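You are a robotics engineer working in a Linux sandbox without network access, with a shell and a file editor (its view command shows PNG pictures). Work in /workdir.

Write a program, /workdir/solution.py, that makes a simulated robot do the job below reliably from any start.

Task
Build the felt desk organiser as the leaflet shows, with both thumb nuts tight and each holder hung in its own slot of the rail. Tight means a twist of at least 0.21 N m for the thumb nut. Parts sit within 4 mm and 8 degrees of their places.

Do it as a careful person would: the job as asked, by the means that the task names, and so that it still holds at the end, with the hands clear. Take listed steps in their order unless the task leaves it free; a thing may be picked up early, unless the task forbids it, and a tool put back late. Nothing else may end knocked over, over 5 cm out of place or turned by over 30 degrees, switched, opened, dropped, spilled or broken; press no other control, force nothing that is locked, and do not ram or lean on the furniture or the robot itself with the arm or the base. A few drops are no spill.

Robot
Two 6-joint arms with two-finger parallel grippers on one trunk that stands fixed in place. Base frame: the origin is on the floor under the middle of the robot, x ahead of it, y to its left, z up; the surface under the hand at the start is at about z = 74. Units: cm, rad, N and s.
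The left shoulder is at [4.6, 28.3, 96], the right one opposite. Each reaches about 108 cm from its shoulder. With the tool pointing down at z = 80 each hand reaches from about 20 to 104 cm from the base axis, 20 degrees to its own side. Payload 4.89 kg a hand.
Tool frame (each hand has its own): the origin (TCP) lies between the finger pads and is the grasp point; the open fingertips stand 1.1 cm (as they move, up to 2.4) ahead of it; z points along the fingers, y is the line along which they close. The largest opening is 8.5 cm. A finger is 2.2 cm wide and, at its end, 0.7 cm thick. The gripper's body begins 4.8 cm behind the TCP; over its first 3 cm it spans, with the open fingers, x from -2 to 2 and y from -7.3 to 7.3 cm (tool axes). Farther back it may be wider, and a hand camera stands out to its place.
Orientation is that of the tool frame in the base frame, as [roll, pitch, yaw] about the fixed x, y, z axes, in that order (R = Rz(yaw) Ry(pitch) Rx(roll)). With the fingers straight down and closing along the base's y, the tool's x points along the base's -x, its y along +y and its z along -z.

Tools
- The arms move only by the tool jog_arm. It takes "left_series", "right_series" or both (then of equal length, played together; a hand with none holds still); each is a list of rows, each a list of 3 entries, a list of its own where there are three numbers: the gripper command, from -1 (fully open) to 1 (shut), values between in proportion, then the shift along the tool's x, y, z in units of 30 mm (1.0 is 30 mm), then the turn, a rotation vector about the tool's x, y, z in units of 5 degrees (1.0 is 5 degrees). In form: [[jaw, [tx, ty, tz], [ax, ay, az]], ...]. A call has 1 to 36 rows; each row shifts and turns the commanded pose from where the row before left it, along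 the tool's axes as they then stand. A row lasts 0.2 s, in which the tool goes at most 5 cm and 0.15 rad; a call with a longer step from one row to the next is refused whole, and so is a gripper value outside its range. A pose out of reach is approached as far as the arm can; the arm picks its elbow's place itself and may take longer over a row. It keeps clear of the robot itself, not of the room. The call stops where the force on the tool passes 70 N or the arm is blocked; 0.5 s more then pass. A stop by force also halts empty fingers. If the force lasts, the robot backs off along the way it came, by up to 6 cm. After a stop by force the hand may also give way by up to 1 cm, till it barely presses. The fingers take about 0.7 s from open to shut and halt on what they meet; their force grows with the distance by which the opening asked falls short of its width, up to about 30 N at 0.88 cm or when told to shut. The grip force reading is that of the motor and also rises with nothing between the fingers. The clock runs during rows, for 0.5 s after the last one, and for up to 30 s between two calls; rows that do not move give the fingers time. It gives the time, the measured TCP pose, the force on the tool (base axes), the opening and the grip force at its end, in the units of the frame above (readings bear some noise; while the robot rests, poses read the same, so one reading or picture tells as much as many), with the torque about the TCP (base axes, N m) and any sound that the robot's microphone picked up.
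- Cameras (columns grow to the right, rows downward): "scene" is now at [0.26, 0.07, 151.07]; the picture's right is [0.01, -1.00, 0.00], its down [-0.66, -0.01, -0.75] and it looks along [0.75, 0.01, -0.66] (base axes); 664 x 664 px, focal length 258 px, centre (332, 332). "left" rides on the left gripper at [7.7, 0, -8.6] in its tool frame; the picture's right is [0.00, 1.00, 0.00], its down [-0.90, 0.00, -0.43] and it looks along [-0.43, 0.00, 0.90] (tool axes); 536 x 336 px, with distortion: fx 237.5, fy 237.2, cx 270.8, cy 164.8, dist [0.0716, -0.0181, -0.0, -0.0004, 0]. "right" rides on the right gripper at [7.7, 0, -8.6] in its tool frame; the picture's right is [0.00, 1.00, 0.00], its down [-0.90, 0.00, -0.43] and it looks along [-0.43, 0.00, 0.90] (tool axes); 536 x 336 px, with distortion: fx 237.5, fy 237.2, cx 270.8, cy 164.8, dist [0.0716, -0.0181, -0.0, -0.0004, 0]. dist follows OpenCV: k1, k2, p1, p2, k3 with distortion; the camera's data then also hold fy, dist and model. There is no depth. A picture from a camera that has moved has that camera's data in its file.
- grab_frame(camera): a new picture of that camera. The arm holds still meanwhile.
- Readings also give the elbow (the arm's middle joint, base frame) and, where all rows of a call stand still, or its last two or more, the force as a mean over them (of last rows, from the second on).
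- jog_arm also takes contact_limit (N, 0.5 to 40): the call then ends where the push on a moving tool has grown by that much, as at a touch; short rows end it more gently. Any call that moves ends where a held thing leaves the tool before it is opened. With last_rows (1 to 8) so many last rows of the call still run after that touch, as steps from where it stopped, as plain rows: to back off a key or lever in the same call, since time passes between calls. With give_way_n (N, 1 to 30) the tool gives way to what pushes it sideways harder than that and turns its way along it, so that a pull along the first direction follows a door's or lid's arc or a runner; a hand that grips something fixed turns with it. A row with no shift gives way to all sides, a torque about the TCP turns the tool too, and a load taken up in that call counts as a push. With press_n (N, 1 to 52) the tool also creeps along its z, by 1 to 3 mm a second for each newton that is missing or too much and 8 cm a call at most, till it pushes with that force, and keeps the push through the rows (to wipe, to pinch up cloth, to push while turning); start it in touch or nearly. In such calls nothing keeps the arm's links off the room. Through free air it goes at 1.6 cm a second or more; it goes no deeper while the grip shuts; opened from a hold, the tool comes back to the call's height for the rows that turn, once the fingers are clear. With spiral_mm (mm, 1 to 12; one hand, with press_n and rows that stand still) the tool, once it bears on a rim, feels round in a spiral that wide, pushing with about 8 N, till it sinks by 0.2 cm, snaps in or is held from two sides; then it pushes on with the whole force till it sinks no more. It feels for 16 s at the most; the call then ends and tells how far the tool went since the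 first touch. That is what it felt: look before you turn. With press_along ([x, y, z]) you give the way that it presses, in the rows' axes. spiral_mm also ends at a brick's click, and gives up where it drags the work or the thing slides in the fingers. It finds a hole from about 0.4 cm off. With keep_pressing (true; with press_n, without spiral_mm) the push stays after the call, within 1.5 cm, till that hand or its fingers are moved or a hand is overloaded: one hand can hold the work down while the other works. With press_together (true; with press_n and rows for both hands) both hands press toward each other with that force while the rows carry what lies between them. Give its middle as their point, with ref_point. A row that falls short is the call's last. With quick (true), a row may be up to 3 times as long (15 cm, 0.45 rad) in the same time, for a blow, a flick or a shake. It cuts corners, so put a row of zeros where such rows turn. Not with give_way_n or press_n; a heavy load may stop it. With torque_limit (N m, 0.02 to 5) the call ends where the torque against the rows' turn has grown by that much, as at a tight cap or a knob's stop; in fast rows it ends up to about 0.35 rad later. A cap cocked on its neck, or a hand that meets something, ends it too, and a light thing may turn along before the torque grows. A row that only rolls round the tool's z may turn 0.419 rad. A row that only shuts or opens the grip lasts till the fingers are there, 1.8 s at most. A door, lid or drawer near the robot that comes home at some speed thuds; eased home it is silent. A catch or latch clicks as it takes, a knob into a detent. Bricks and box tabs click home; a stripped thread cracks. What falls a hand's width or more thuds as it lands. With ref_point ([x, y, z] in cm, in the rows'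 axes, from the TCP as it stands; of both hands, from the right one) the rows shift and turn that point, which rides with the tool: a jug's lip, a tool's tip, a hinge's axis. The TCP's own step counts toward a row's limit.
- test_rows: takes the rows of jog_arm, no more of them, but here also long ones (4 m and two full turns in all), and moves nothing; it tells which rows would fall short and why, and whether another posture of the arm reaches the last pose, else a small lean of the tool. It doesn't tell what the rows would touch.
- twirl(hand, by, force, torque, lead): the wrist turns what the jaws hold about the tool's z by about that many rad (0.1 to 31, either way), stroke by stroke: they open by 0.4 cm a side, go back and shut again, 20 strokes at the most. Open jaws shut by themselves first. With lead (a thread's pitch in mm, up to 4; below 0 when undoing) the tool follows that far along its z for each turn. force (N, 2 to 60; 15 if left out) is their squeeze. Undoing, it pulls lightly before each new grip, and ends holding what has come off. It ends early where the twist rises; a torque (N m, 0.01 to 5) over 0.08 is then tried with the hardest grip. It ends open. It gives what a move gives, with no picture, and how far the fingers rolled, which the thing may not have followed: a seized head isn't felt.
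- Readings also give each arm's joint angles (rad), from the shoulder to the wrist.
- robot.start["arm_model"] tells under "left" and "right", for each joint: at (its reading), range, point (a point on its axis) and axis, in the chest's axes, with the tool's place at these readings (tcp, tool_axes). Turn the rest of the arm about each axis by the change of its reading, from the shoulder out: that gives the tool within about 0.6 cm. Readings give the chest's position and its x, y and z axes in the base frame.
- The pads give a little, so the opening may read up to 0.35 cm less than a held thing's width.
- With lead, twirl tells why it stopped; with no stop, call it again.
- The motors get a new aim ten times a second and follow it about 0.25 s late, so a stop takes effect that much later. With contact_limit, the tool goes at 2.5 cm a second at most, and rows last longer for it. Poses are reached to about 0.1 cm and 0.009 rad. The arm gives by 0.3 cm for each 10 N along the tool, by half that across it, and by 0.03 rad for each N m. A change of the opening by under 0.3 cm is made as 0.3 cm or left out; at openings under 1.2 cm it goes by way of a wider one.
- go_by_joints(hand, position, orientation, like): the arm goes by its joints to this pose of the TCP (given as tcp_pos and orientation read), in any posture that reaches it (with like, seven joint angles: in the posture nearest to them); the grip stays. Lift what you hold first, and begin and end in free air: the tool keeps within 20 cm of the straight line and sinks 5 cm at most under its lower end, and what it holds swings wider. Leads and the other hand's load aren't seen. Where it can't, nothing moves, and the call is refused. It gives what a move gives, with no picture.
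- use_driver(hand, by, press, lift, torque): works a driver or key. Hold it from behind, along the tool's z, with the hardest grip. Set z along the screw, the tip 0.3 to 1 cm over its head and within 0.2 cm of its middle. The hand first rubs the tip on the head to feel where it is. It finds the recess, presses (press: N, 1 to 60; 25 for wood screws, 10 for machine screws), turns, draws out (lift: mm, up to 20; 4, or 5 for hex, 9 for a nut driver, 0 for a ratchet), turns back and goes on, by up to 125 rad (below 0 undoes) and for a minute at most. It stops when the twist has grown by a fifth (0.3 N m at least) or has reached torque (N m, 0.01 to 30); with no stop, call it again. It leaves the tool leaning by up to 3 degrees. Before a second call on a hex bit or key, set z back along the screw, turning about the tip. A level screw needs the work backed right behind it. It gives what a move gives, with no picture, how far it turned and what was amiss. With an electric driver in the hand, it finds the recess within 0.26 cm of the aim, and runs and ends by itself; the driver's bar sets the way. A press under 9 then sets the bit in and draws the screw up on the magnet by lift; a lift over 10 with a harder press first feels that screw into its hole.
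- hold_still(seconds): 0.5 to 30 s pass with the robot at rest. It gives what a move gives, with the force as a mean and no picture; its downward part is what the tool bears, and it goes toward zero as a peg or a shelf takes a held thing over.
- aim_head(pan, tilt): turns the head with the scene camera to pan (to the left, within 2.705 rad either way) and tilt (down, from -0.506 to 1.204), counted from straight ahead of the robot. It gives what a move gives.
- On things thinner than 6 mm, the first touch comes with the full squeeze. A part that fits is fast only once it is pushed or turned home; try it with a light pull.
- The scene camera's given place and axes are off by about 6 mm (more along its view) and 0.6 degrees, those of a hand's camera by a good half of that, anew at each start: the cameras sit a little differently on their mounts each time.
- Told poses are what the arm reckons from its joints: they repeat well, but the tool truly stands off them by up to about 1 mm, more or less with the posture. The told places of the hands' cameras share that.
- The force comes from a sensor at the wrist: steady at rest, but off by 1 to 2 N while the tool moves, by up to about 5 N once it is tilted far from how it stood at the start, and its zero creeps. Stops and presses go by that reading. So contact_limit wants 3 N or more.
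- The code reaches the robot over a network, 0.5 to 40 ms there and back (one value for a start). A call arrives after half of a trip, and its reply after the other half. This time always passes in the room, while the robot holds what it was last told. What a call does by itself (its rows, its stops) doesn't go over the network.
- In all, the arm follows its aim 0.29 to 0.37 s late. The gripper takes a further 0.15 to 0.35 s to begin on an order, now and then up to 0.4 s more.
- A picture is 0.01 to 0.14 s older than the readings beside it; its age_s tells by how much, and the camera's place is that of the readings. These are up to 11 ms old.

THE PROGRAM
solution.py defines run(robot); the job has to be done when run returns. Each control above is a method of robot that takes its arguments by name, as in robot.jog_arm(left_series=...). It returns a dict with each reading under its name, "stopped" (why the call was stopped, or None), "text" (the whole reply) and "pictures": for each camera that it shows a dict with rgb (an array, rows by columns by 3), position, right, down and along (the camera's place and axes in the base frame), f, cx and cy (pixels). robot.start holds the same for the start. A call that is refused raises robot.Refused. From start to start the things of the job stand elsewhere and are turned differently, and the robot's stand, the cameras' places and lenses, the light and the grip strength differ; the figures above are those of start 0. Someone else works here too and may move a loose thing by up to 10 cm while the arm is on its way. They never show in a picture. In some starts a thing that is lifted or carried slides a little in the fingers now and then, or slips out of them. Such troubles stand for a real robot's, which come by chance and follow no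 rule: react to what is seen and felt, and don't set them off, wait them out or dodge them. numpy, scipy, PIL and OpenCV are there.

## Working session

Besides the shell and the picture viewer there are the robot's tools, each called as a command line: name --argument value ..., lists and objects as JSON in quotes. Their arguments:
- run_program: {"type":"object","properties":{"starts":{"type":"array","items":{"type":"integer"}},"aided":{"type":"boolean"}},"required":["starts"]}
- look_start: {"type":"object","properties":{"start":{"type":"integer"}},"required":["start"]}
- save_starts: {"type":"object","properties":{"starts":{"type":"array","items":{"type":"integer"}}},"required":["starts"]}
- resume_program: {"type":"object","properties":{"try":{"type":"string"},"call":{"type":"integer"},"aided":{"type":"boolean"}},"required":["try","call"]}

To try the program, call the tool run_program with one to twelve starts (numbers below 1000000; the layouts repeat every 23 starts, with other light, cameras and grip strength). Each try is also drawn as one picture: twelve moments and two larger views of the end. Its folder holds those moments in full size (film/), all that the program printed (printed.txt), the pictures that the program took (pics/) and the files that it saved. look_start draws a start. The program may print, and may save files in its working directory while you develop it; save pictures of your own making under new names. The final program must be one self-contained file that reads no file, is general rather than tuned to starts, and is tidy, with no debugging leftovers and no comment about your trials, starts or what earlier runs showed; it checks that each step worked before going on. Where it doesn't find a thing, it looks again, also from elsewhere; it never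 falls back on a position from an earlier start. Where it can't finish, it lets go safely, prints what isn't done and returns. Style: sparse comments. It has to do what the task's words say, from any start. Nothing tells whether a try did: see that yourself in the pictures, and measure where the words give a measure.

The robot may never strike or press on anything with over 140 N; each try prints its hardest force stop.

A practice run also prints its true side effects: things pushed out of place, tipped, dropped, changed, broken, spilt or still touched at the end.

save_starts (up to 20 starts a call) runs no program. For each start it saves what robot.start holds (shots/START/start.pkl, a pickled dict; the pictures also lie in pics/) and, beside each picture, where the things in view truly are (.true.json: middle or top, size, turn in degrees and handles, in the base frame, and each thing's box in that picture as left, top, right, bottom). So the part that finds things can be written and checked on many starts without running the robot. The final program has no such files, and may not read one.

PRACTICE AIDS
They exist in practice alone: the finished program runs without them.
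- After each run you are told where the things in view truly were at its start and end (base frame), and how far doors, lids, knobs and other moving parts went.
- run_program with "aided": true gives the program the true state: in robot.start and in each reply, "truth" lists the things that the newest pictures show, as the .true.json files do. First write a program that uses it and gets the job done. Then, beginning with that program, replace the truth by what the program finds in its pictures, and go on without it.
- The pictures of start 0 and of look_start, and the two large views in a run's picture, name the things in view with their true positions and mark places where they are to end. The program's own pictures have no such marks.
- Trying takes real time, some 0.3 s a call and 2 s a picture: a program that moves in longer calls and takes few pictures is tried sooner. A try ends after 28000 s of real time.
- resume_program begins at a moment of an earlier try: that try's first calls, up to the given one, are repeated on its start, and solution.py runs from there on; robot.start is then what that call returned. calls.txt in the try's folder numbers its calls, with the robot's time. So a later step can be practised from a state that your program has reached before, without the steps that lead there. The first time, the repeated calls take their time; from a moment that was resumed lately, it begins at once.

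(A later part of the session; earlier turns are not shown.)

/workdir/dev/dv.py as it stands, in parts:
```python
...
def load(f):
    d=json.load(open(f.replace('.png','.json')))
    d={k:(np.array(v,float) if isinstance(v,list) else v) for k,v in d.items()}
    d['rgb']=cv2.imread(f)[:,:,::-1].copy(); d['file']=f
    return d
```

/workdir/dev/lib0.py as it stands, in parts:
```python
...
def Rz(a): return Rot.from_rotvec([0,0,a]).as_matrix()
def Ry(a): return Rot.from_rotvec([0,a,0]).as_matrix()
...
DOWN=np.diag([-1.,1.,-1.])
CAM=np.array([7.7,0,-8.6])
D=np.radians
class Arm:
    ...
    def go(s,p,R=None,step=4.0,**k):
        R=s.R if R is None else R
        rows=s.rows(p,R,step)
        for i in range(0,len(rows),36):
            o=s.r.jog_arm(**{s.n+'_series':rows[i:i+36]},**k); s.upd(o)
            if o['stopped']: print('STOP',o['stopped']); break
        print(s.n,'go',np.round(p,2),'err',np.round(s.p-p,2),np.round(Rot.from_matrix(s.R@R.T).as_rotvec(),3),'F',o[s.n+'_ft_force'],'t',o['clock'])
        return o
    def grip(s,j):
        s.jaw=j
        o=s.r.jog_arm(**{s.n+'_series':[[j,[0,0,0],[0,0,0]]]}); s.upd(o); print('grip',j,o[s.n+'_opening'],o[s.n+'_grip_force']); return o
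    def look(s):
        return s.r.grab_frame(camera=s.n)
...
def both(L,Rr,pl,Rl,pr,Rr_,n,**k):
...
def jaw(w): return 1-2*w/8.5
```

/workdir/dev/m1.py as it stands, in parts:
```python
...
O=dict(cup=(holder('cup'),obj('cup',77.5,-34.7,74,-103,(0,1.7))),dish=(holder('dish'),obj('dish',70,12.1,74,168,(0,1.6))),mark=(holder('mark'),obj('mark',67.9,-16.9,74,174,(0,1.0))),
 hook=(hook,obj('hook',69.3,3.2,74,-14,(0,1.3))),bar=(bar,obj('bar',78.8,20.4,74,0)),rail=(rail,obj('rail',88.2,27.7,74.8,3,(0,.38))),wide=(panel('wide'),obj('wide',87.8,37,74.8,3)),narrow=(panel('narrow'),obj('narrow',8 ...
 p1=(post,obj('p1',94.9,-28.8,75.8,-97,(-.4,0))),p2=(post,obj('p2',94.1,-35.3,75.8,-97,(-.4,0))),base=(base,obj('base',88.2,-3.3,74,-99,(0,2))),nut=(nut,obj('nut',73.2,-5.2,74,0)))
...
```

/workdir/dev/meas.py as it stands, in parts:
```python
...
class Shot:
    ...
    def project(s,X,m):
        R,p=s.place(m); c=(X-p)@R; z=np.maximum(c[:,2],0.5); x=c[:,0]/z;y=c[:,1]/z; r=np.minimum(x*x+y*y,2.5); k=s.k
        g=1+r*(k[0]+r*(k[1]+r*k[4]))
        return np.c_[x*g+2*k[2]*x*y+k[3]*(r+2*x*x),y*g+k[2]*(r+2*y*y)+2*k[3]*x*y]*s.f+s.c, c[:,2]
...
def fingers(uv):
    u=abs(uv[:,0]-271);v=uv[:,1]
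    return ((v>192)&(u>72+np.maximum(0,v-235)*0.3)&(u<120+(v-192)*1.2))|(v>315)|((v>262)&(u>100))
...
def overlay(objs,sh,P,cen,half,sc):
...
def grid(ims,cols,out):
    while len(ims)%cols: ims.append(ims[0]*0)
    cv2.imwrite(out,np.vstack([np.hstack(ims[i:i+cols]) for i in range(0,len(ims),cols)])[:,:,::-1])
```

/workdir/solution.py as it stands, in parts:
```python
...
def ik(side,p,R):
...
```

```bash
cd /workdir && cp solution.py dev/survey_old.py && cat dev/lib0.py > solution.py && cat >> solution.py <<'EOF'

import builtins
def run(robot):
    global print
    print=lambda *a,**k:None
    P=builtins.print
    L=Arm(robot,'left'); R=Arm(robot,'right')
    def camview(A,T,h,t,dist):
        Rm=Rz(D(h))@Ry(D(-t))@DOWN
        al=Rm@np.array([-0.43,0,0.903]); A.go(np.array(T)-dist*al-Rm@CAM,Rm); P('ik',np.round(ik(A.n,A.p,A.R),2)); A.look()
    def show(A,B,off,hs):
        sg=1 if A is R else -1
        for h,t in hs:
            Rm=Rz(D(h*sg))@Ry(D(-t))@DOWN
            T=np.array([80,0,103.]); A.go(T-Rm@off,Rm)
            camview(B,T,-40*sg,62,17)
            B.go(B.p-B.R[:,2]*8)
    # nut
    L.go([62,35,108],DOWN)
    R.jaw=jaw(4.5); R.go([63.9,-31.2,82],DOWN); R.go([63.9,-31.2,76.5]); R.grip(jaw(2.3)); P(R.o['right_opening']); R.go([63.9,-31.2,98])
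    show(R,L,np.array([0,0,2.5]),[(60,75),(40,85)])
    R.go([63.9,-31.2,98],DOWN); R.go([63.9,-31.2,76.55]); R.grip(jaw(4.5)); R.go([63.9,-31.2,100])
    # post
    a=D(-97); ex=np.array([np.cos(a),np.sin(a),0]); c=np.array([94.9,-28.8,88.5])
    Rt=Rz(a+np.pi/2)@Ry(D(-30))@DOWN
    R.jaw=jaw(4.6); R.go(c-Rt[:,2]*10+[0,0,3],Rt); R.go(c-Rt[:,2]*6); R.go(c); R.grip(jaw(2.3)); P(R.o['right_opening']); R.go(c+[0,0,4]); R.go([75,-29,106])
    off=Rt.T@np.array([0,0,-12.7])
    show(R,L,off,[(60,100),(45,110)])
    L.go([62,35,108],DOWN)
    R.go([75,-29,106],Rt); R.go(c+[0,0,4]); R.go(c,contact_limit=6); R.grip(jaw(4.6)); R.go(c-Rt[:,2]*10); R.go([62,-35,108],DOWN)
    # rail
    a=D(3); c=np.array([88.2,27.7,78.0]); Rt=Rz(a)@DOWN
    L.jaw=jaw(3.2); L.go(c+[0,0,10],Rt); L.go(c); L.grip(jaw(1.2)); P(L.o['left_opening']); L.go(c+[0,0,12]); L.go([72,20,104])
    L.go([78,4,104],Rz(D(-60))@Ry(D(-75))@Rz(D(90))@DOWN); camview(R,[80,0,103],40,62,22); camview(R,[80,0,103],10,50,22)
    R.go([62,-35,108],DOWN)
    L.go([72,20,104],Rt); L.go(c+[0,0,12]); L.go(c,contact_limit=6); L.grip(jaw(3.2)); L.go(c+[0,0,20])
    # drag
    a=D(-98.6); ex=np.array([np.cos(a),np.sin(a),0]); c=np.array([90.0,-3.5,0])
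    Rt=Rz(a+np.pi/2)@Ry(D(-40))@DOWN
    pl=c-15.55*ex+[0,0,81]; pr=c+15.55*ex+[0,0,81]
    back=-Rt[:,2]*12
    L.jaw=R.jaw=jaw(3)
    both(L,R,pl+back+[0,0,12],Rt,pr+back+[0,0,12],Rt,16)
    both(L,R,pl+back,Rt,pr+back,Rt,12)
    both(L,R,pl,Rt,pr,Rt,6)
    L.jaw=R.jaw=1
    both(L,R,L.p,L.R,R.p,R.R,5)
    o=both(L,R,L.p+[-7,0,0],L.R,R.p+[-7,0,0],R.R,12); P(o['stopped'],o['left_ft_force'],o['right_ft_force'])
    L.jaw=R.jaw=jaw(4)
    both(L,R,L.p,L.R,R.p,R.R,5)
    both(L,R,L.p+back*1.5,L.R,R.p+back*1.5,R.R,6); L.look(); R.look()
EOF
```

```text
(no output)
```

run_program --starts '[0]' --aided true

```text
start 0: the program crashed; ended at 14 s after 7 calls; force stops 0; side effects: org nut0 is still touched; picture: runs/008_start0/film.png
truly, at the start (base frame, cm): organiser base middle [88.2, -3.3, 83.0], turned -99.0 degrees; grooved post middle [94.9, -28.8, 83.4], turned -97.0 degrees; grooved post middle [94.1, -35.3, 83.4], turned -97.0 degrees; wide felt panel middle [87.8, 37.0, 78.4], turned 3.0 degrees; narrow felt panel middle [88.0, 32.6, 77.3], turned 3.0 degrees; slotted rail middle [88.2, 27.7, 76.0], turned 3.0 degrees; top bar middle [78.8, 20.4, 74.5], turned 0.0 degrees; pen cup middle [77.5, -34.7, 77.7], turned -103.0 degrees; clip dish middle [70.0, 12.1, 75.6], turned 168.0 degrees; marker pocket middle [67.9, -16.9, 76.7], turned 174.0 degrees; cable hook middle [69.3, 3.2, 76.5], turned -14.0 degrees; thumb nut middle [63.9, -31.2, 74.8], turned 176.0 degrees; thumb nut middle [73.2, -5.2, 74.8], turned 82.0 degrees; peg holder middle [94.5, -31.9, 76.0], turned -97.0 degrees; slotted holder middle [88.0, 32.6, 75.1], turned -87.0 degrees
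truly, at the end (base frame, cm): organiser base middle [88.2, -3.3, 83.0], turned -99.0 degrees; grooved post middle [94.9, -28.8, 83.4], turned -97.0 degrees; grooved post middle [94.1, -35.3, 83.4], turned -97.0 degrees; wide felt panel middle [87.8, 37.0, 78.4], turned 3.0 degrees; narrow felt panel middle [88.0, 32.6, 77.3], turned 3.0 degrees; slotted rail middle [88.2, 27.7, 76.0], turned 3.0 degrees; top bar middle [78.8, 20.4, 74.5], turned 0.0 degrees; pen cup middle [77.5, -34.7, 77.7], turned -103.0 degrees; clip dish middle [70.0, 12.1, 75.6], turned 168.0 degrees; marker pocket middle [67.9, -16.9, 76.7], turned 174.0 degrees; cable hook middle [69.3, 3.2, 76.5], turned -14.0 degrees; thumb nut middle [79.6, -0.6, 103.3], turned -166.0 degrees; thumb nut middle [73.2, -5.2, 74.8], turned 82.0 degrees; leaflet middle [113.5, -5.0, 87.3], turned -99.0 degrees; peg holder middle [94.5, -31.9, 76.0], turned -97.0 degrees; slotted holder middle [88.0, 32.6, 75.1], turned -87.0 degrees
2.81
Traceback (most recent call last):
  File "solution.py", line 73, in run
    show(R,L,np.array([0,0,2.5]),[(60,75),(40,85)])
    ~~~~^^^^^^^^^^^^^^^^^^^^^^^^^^^^^^^^^^^^^^^^^^^
  File "solution.py", line 68, in show
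    camview(B,T,-40*sg,62,17)
    ~~~~~~~^^^^^^^^^^^^^^^^^^
  File "solution.py", line 62, in camview
    al=Rm@np.array([-0.43,0,0.903]); A.go(np.array(T)-dist*al-Rm@CAM,Rm); P('ik',np.round(ik(A.n,A.p,A.R),2)); A.look()
                                                                                          ^^
NameError: name 'ik' is not defined. Did you mean: 'id'?
```

```bash
cd /workdir && sed -i "s/ P('ik',np.round(ik(A.n,A.p,A.R),2));//" solution.py && grep -h -o '"name": "leaflet"[^}]*' shots/*/pics/000_*.true.json | cut -c1-130 | sort -u | head -30
```

```text
(no output)
```

run_program --starts '[0]' --aided true

```text
start 0: the program ran to its end; ended at 112 s after 63 calls; force stops 0; side effects: none; picture: runs/009_start0/film.png
truly, at the start (base frame, cm): organiser base middle [88.2, -3.3, 83.0], turned -99.0 degrees; grooved post middle [94.9, -28.8, 83.4], turned -97.0 degrees; grooved post middle [94.1, -35.3, 83.4], turned -97.0 degrees; wide felt panel middle [87.8, 37.0, 78.4], turned 3.0 degrees; narrow felt panel middle [88.0, 32.6, 77.3], turned 3.0 degrees; slotted rail middle [88.2, 27.7, 76.0], turned 3.0 degrees; top bar middle [78.8, 20.4, 74.5], turned 0.0 degrees; pen cup middle [77.5, -34.7, 77.7], turned -103.0 degrees; clip dish middle [70.0, 12.1, 75.6], turned 168.0 degrees; marker pocket middle [67.9, -16.9, 76.7], turned 174.0 degrees; cable hook middle [69.3, 3.2, 76.5], turned -14.0 degrees; thumb nut middle [63.9, -31.2, 74.8], turned 176.0 degrees; thumb nut middle [73.2, -5.2, 74.8], turned 82.0 degrees; peg holder middle [94.5, -31.9, 76.0], turned -97.0 degrees; slotted holder middle [88.0, 32.6, 75.1], turned -87.0 degrees
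truly, at the end (base frame, cm): organiser base middle [81.4, -3.1, 83.0], turned -99.0 degrees; grooved post middle [94.9, -28.8, 83.4], turned -97.0 degrees; grooved post middle [94.1, -35.3, 83.4], turned -96.0 degrees; wide felt panel middle [87.8, 37.0, 78.4], turned 3.0 degrees; narrow felt panel middle [88.0, 32.6, 77.3], turned 3.0 degrees; slotted rail middle [88.2, 27.6, 76.0], turned 3.0 degrees; top bar middle [78.8, 20.4, 74.5], turned 0.0 degrees; pen cup middle [77.5, -34.7, 77.7], turned -103.0 degrees; clip dish middle [70.0, 12.1, 75.6], turned 168.0 degrees; marker pocket middle [67.9, -16.9, 76.7], turned 174.0 degrees; cable hook middle [69.3, 3.2, 76.5], turned -14.0 degrees; thumb nut middle [63.9, -31.1, 74.8], turned 165.0 degrees; thumb nut middle [73.2, -5.2, 74.8], turned 82.0 degrees; slotted holder middle [88.0, 32.6, 75.1], turned -87.0 degrees; peg holder middle [94.5, -31.9, 76.0], turned -97.0 degrees; leaflet middle [113.5, -5.0, 87.3], turned -99.0 degrees
2.81
2.81
1.68
None [2.6, 0.6, -0.9] [4.1, 0.5, 0.2]
```

```bash
cd /workdir && ls runs/009_start0/pics/*.png; cat tools/crop.py; python tools/crop.py view/a.png 3 2.2 240 200 0.6 $(ls runs/009_start0/pics/*.png | grep -v 000 | head -6)
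```

```text
runs/009_start0/pics/000_left.png
runs/009_start0/pics/000_right.png
runs/009_start0/pics/000_scene.png
runs/009_start0/pics/010_left.png
runs/009_start0/pics/015_left.png
runs/009_start0/pics/033_left.png
runs/009_start0/pics/037_left.png
runs/009_start0/pics/059_right.png
runs/009_start0/pics/061_right.png
runs/009_start0/pics/080_left.png
runs/009_start0/pics/081_right.png
import sys
from PIL import Image, ImageDraw
import numpy as np
# crop.py out cols scale w h gamma files...   centre crop, rotated 180
out,cols,sc,w,h,g=sys.argv[1],int(sys.argv[2]),float(sys.argv[3]),int(sys.argv[4]),int(sys.argv[5]),float(sys.argv[6]); fs=sys.argv[7:]
W,H=int(w*sc),int(h*sc)
M=Image.new('RGB',(W*cols,H*((len(fs)+cols-1)//cols)))
for k,f in enumerate(fs):
    cx,cy=271,165
    if '@' in f: f,c=f.split('@'); cx,cy=map(int,c.split(','))
    i=Image.open(f).convert('RGB').crop((cx-w//2,cy-h//2,cx+w//2,cy+h//2)).rotate(180).resize((W,H),Image.BICUBIC)
    i=Image.fromarray((255*(np.asarray(i)/255.)**g).astype('uint8'))
    ImageDraw.Draw(i).text((4,4),f.split('/')[-1],fill=(255,255,0))
    M.paste(i,((k%cols)*W,(k//cols)*H))
M.save(out)
```

View /workdir/view/a.png

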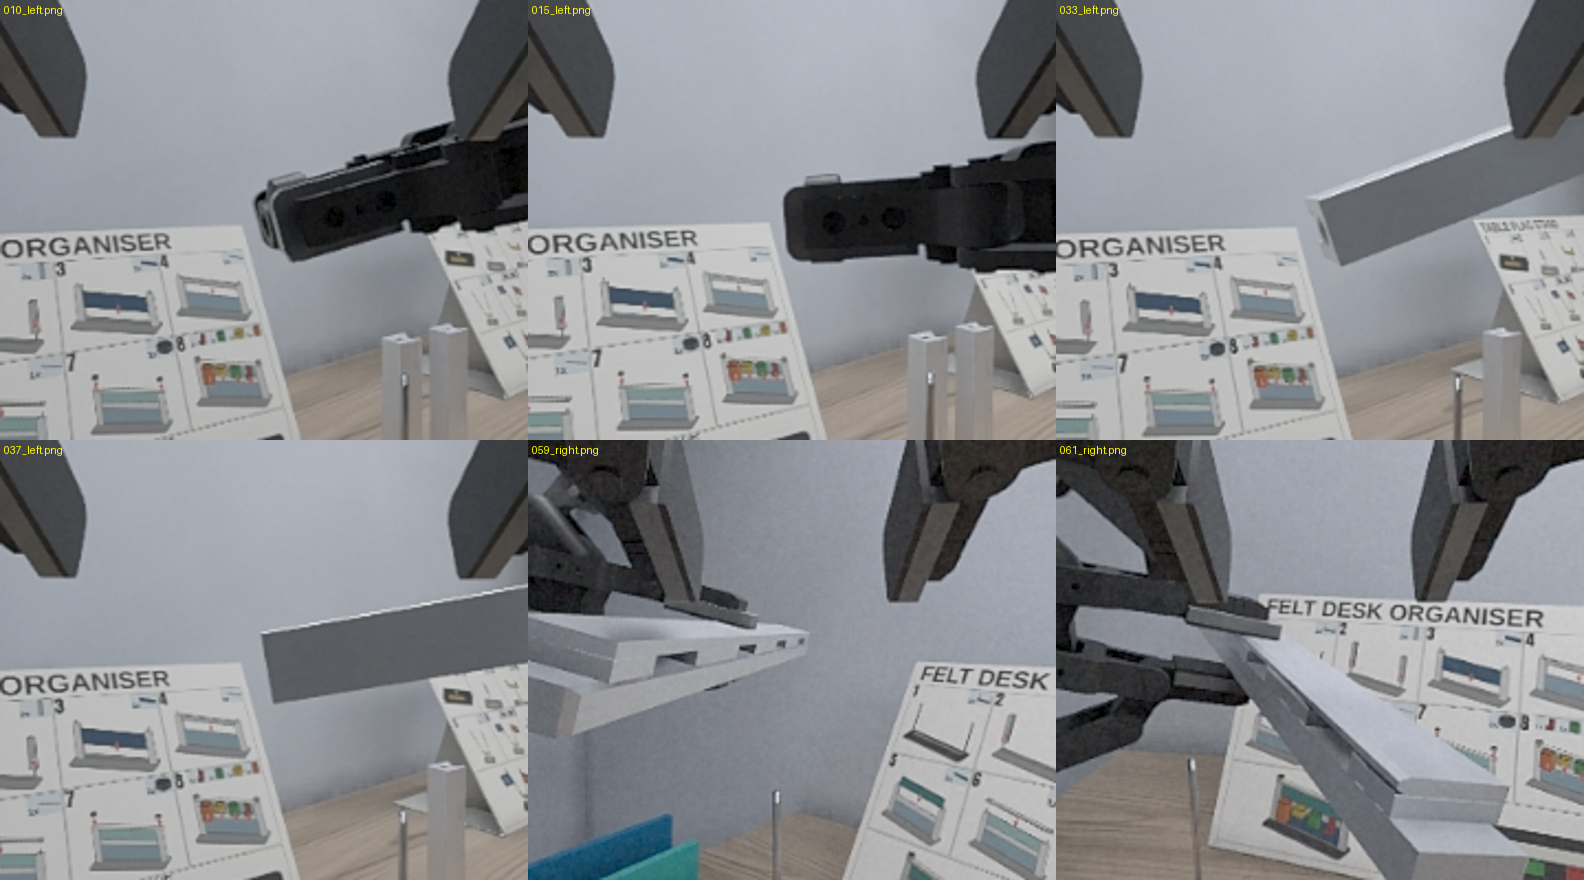

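```bash
cd /workdir && python tools/crop.py view/a.png 2 3 260 220 0.8 runs/009_start0/pics/059_right.png@390,150 runs/009_start0/pics/061_right.png@230,130 && python - <<'EOF'
s=open('solution.py').read()
s=s.replace("camview(B,T,-40*sg,62,17)","camview(B,T,-105*sg,68,19)").replace("[(60,75),(40,85)]","[(65,90)]").replace("[(60,100),(45,110)]","[(65,120),(50,120)]").replace("T=np.array([80,0,103.])","T=np.array([68,0,100.])")
s=s[:s.index("    # rail")]
open('solution.py','w').write(s)
EOF
```

```text
(no output)
```

View /workdir/view/a.png

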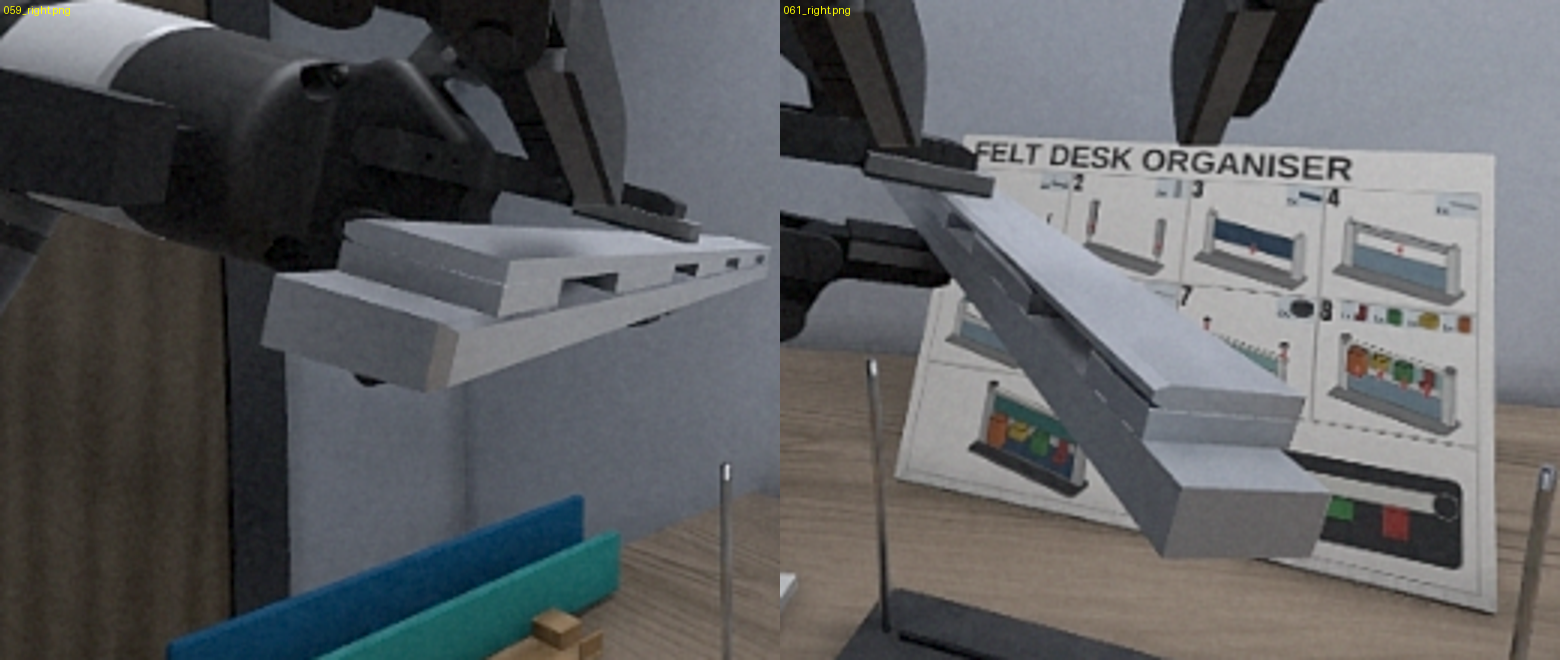

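run_program --starts '[0]' --aided true

```text
start 0: the program ran to its end; ended at 61 s after 34 calls; force stops 0; side effects: none; picture: runs/010_start0/film.png
truly, at the start (base frame, cm): organiser base middle [88.2, -3.3, 83.0], turned -99.0 degrees; grooved post middle [94.9, -28.8, 83.4], turned -97.0 degrees; grooved post middle [94.1, -35.3, 83.4], turned -97.0 degrees; wide felt panel middle [87.8, 37.0, 78.4], turned 3.0 degrees; narrow felt panel middle [88.0, 32.6, 77.3], turned 3.0 degrees; slotted rail middle [88.2, 27.7, 76.0], turned 3.0 degrees; top bar middle [78.8, 20.4, 74.5], turned 0.0 degrees; pen cup middle [77.5, -34.7, 77.7], turned -103.0 degrees; clip dish middle [70.0, 12.1, 75.6], turned 168.0 degrees; marker pocket middle [67.9, -16.9, 76.7], turned 174.0 degrees; cable hook middle [69.3, 3.2, 76.5], turned -14.0 degrees; thumb nut middle [63.9, -31.2, 74.8], turned 176.0 degrees; thumb nut middle [73.2, -5.2, 74.8], turned 82.0 degrees; peg holder middle [94.5, -31.9, 76.0], turned -97.0 degrees; slotted holder middle [88.0, 32.6, 75.1], turned -87.0 degrees
truly, at the end (base frame, cm): organiser base middle [88.2, -3.3, 83.0], turned -99.0 degrees; grooved post middle [94.9, -28.8, 83.4], turned -97.0 degrees; grooved post middle [94.1, -35.3, 83.4], turned -96.0 degrees; wide felt panel middle [87.8, 37.0, 78.4], turned 3.0 degrees; narrow felt panel middle [88.0, 32.6, 77.3], turned 3.0 degrees; slotted rail middle [88.2, 27.7, 76.0], turned 3.0 degrees; top bar middle [78.8, 20.4, 74.5], turned 0.0 degrees; pen cup middle [77.5, -34.7, 77.7], turned -103.0 degrees; clip dish middle [70.0, 12.1, 75.6], turned 168.0 degrees; marker pocket middle [67.9, -16.9, 76.7], turned 174.0 degrees; cable hook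 middle [69.3, 3.2, 76.5], turned -14.0 degrees; thumb nut middle [63.9, -31.1, 74.8], turned 176.0 degrees; thumb nut middle [73.2, -5.2, 74.8], turned 82.0 degrees; slotted holder middle [88.0, 32.6, 75.1], turned -87.0 degrees
2.81
2.81
```

```bash
cd /workdir && python tools/crop.py view/a.png 3 4 130 130 0.6 $(ls runs/010_start0/pics/*.png | grep -v 000 | head -6)
```

```text
(no output)
```

View /workdir/view/a.png

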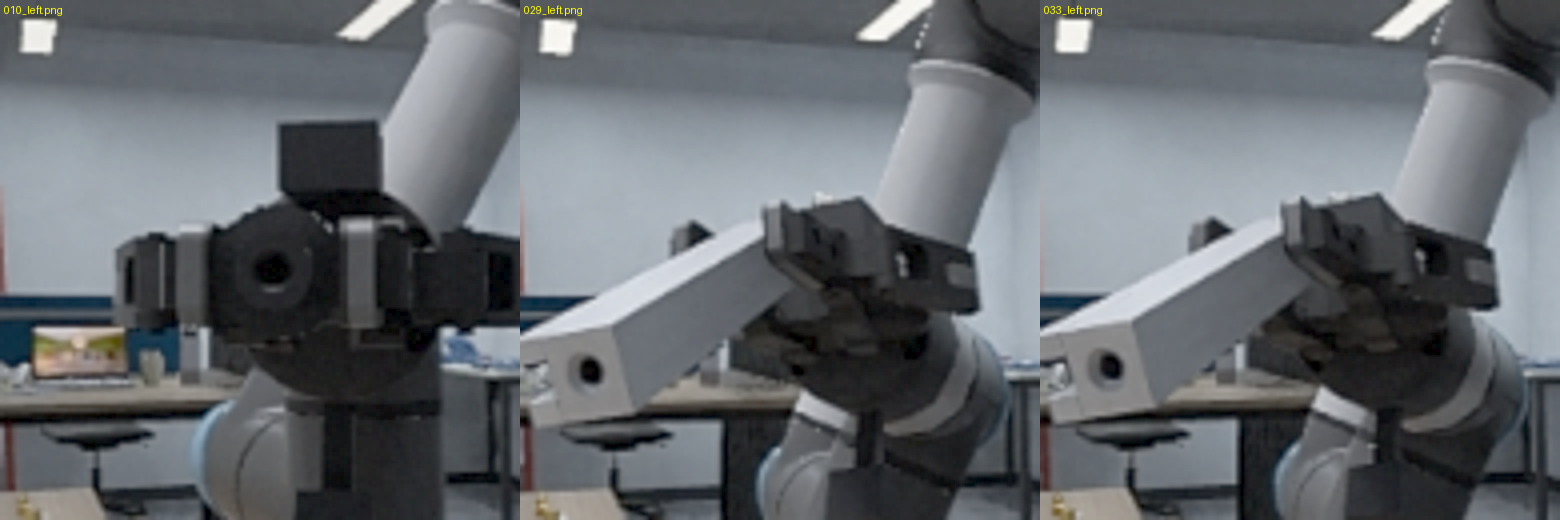

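```bash
cd /workdir && python tools/crop.py view/a.png 4 6 64 64 0.55 runs/009_start0/pics/010_left.png@262,165 runs/009_start0/pics/015_left.png@262,170 runs/010_start0/pics/010_left.png@270,163 runs/010_start0/pics/033_left.png@318,138 && python - <<'EOF'
import sys; sys.path.insert(0,'dev')
from m1 import *
P=pickle.load(open('/tmp/P.pkl','rb')) if os.path.exists('/tmp/P.pkl') else P
print({k:round(float(v),3) for k,v in P.items()})
ims=[]
def crops(X,n,half=32):
    X=np.array(X,float); c=[]
    for s in shots:
        m=np.array([P[s.name+str(i)] for i in range(6)]); uv,z=s.project(X[None],m)
        d=X-s.p0; el=np.degrees(np.arcsin(-d[2]/np.linalg.norm(d)))
        if 25<uv[0,0]<510 and 25<uv[0,1]<310 and not fingers(uv)[0] and z[0]>3: c.append((np.linalg.norm(d)*(1+el/40),s))
    c.sort(key=lambda t:t[0])
    for _,s in c[:n]: ims.append(overlay([],s,P,X,half,6))
crops([P['nutx'],P['nuty'],74.7],2)
T=O['wide'][1](P); crops((T@[-14.2,0,0.2,1])[:3],3)
T=O['p1'][1](P); crops((T@[1,0,15,1])[:3],3)
grid(ims,4,'view/b.png')
a=cv2.imread('view/a.png');b=cv2.imread('view/b.png');cv2.imwrite('view/a.png',np.vstack([a,b]))
EOF
```

```text
{'left0': 0.135, 'left1': 0.19, 'left2': -0.166, 'left3': 0.002, 'left4': -0.002, 'left5': -0.006, 'right0': 0.073, 'right1': 0.088, 'right2': -0.384, 'right3': 0.0, 'right4': -0.001, 'right5': -0.002, 'hw': 1.194, 'hd': 0.739, 'hz': 0.065, 'hl': 1.582, 'ht': 0.319, 'hb': 0.012, 'wall': 0.149, 'cupw': 2.284, 'cupd': 4.136, 'cuph': 7.467, 'dishw': 2.274, 'dishd': 3.941, 'dishh': 3.239, 'markw': 2.294, 'markd': 2.776, 'markh': 5.434, 'kw': 1.385, 'kd': 3.323, 'kh': 4.96, 'kt': 0.362, 'kh2': 2.282, 'kt0': 0.571, 'kdz': 0.092, 'bl': 16.651, 'bw': 1.089, 'bh': 1.004, 'bx': 15.461, 'br': 0.368, 'rl': 14.373, 'rw': 0.46, 'rh': 2.379, 'rl2': 13.362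, 'rf': 1.172, 'rs0': 0.465, 'rs1': 0.983, 'rsl': 1.459, 'rp': 6.535, 'rz': -0.129, 'pl': 14.365, 'pw': 0.44, 'wideh': 7.125, 'narrowh': 4.81, 'ob': 0.997, 'of': 1.799, 'og': 0.987, 'ow': 1.095, 'ogw': 0.735, 'ogw2': 0.486, 'oh': 15.225, 'or': 0.344, 'al': 17.265, 'ab': 3.151, 'af': 6.812, 'ah': 0.85, 'arl': 14.495, 'arw': 0.42, 'arh': 1.565, 'arx': 15.554, 'arr': 0.291, 'aro': 17.969, 'nr': 1.351, 'cupx': 79.221, 'cupy': -35.103, 'cupz': 74.0, 'cupa': -1.806, 'dishx': 69.609, 'dishy': 10.656, 'dishz': 74.0, 'disha': 2.932, 'markx': 67.843, 'marky': -17.923, 'markz': 74.0, 'marka': 3.042, 'hookx': 69.627, 'hooky': 4.603, 'hookz': 74.0, 'hooka': -0.245, 'barx': 78.752, 'bary': 20.521, 'barz': 74.0, 'bara': -0.005, 'railx': 88.1, 'raily': 28.164, 'railz': 74.8, 'raila': 0.049, 'widex': 87.674, 'widey': 37.105, 'widez': 74.8, 'widea': 0.047, 'narrowx': 87.886, 'narrowy': 32.655, 'narrowz': 74.8, 'narrowa': 0.05, 'p1x': 94.951, 'p1y': -28.427, 'p1z': 75.8, 'p1a': -1.675, 'p2x': 94.208, 'p2y': -34.898, 'p2z': 75.8, 'p2a': -1.685, 'basex': 89.983, 'basey': -3.507, 'basez': 74.0, 'basea': -1.721, 'nutx': 73.172, 'nuty': -5.187, 'nutz': 74.0, 'nuta': 0.0}
```

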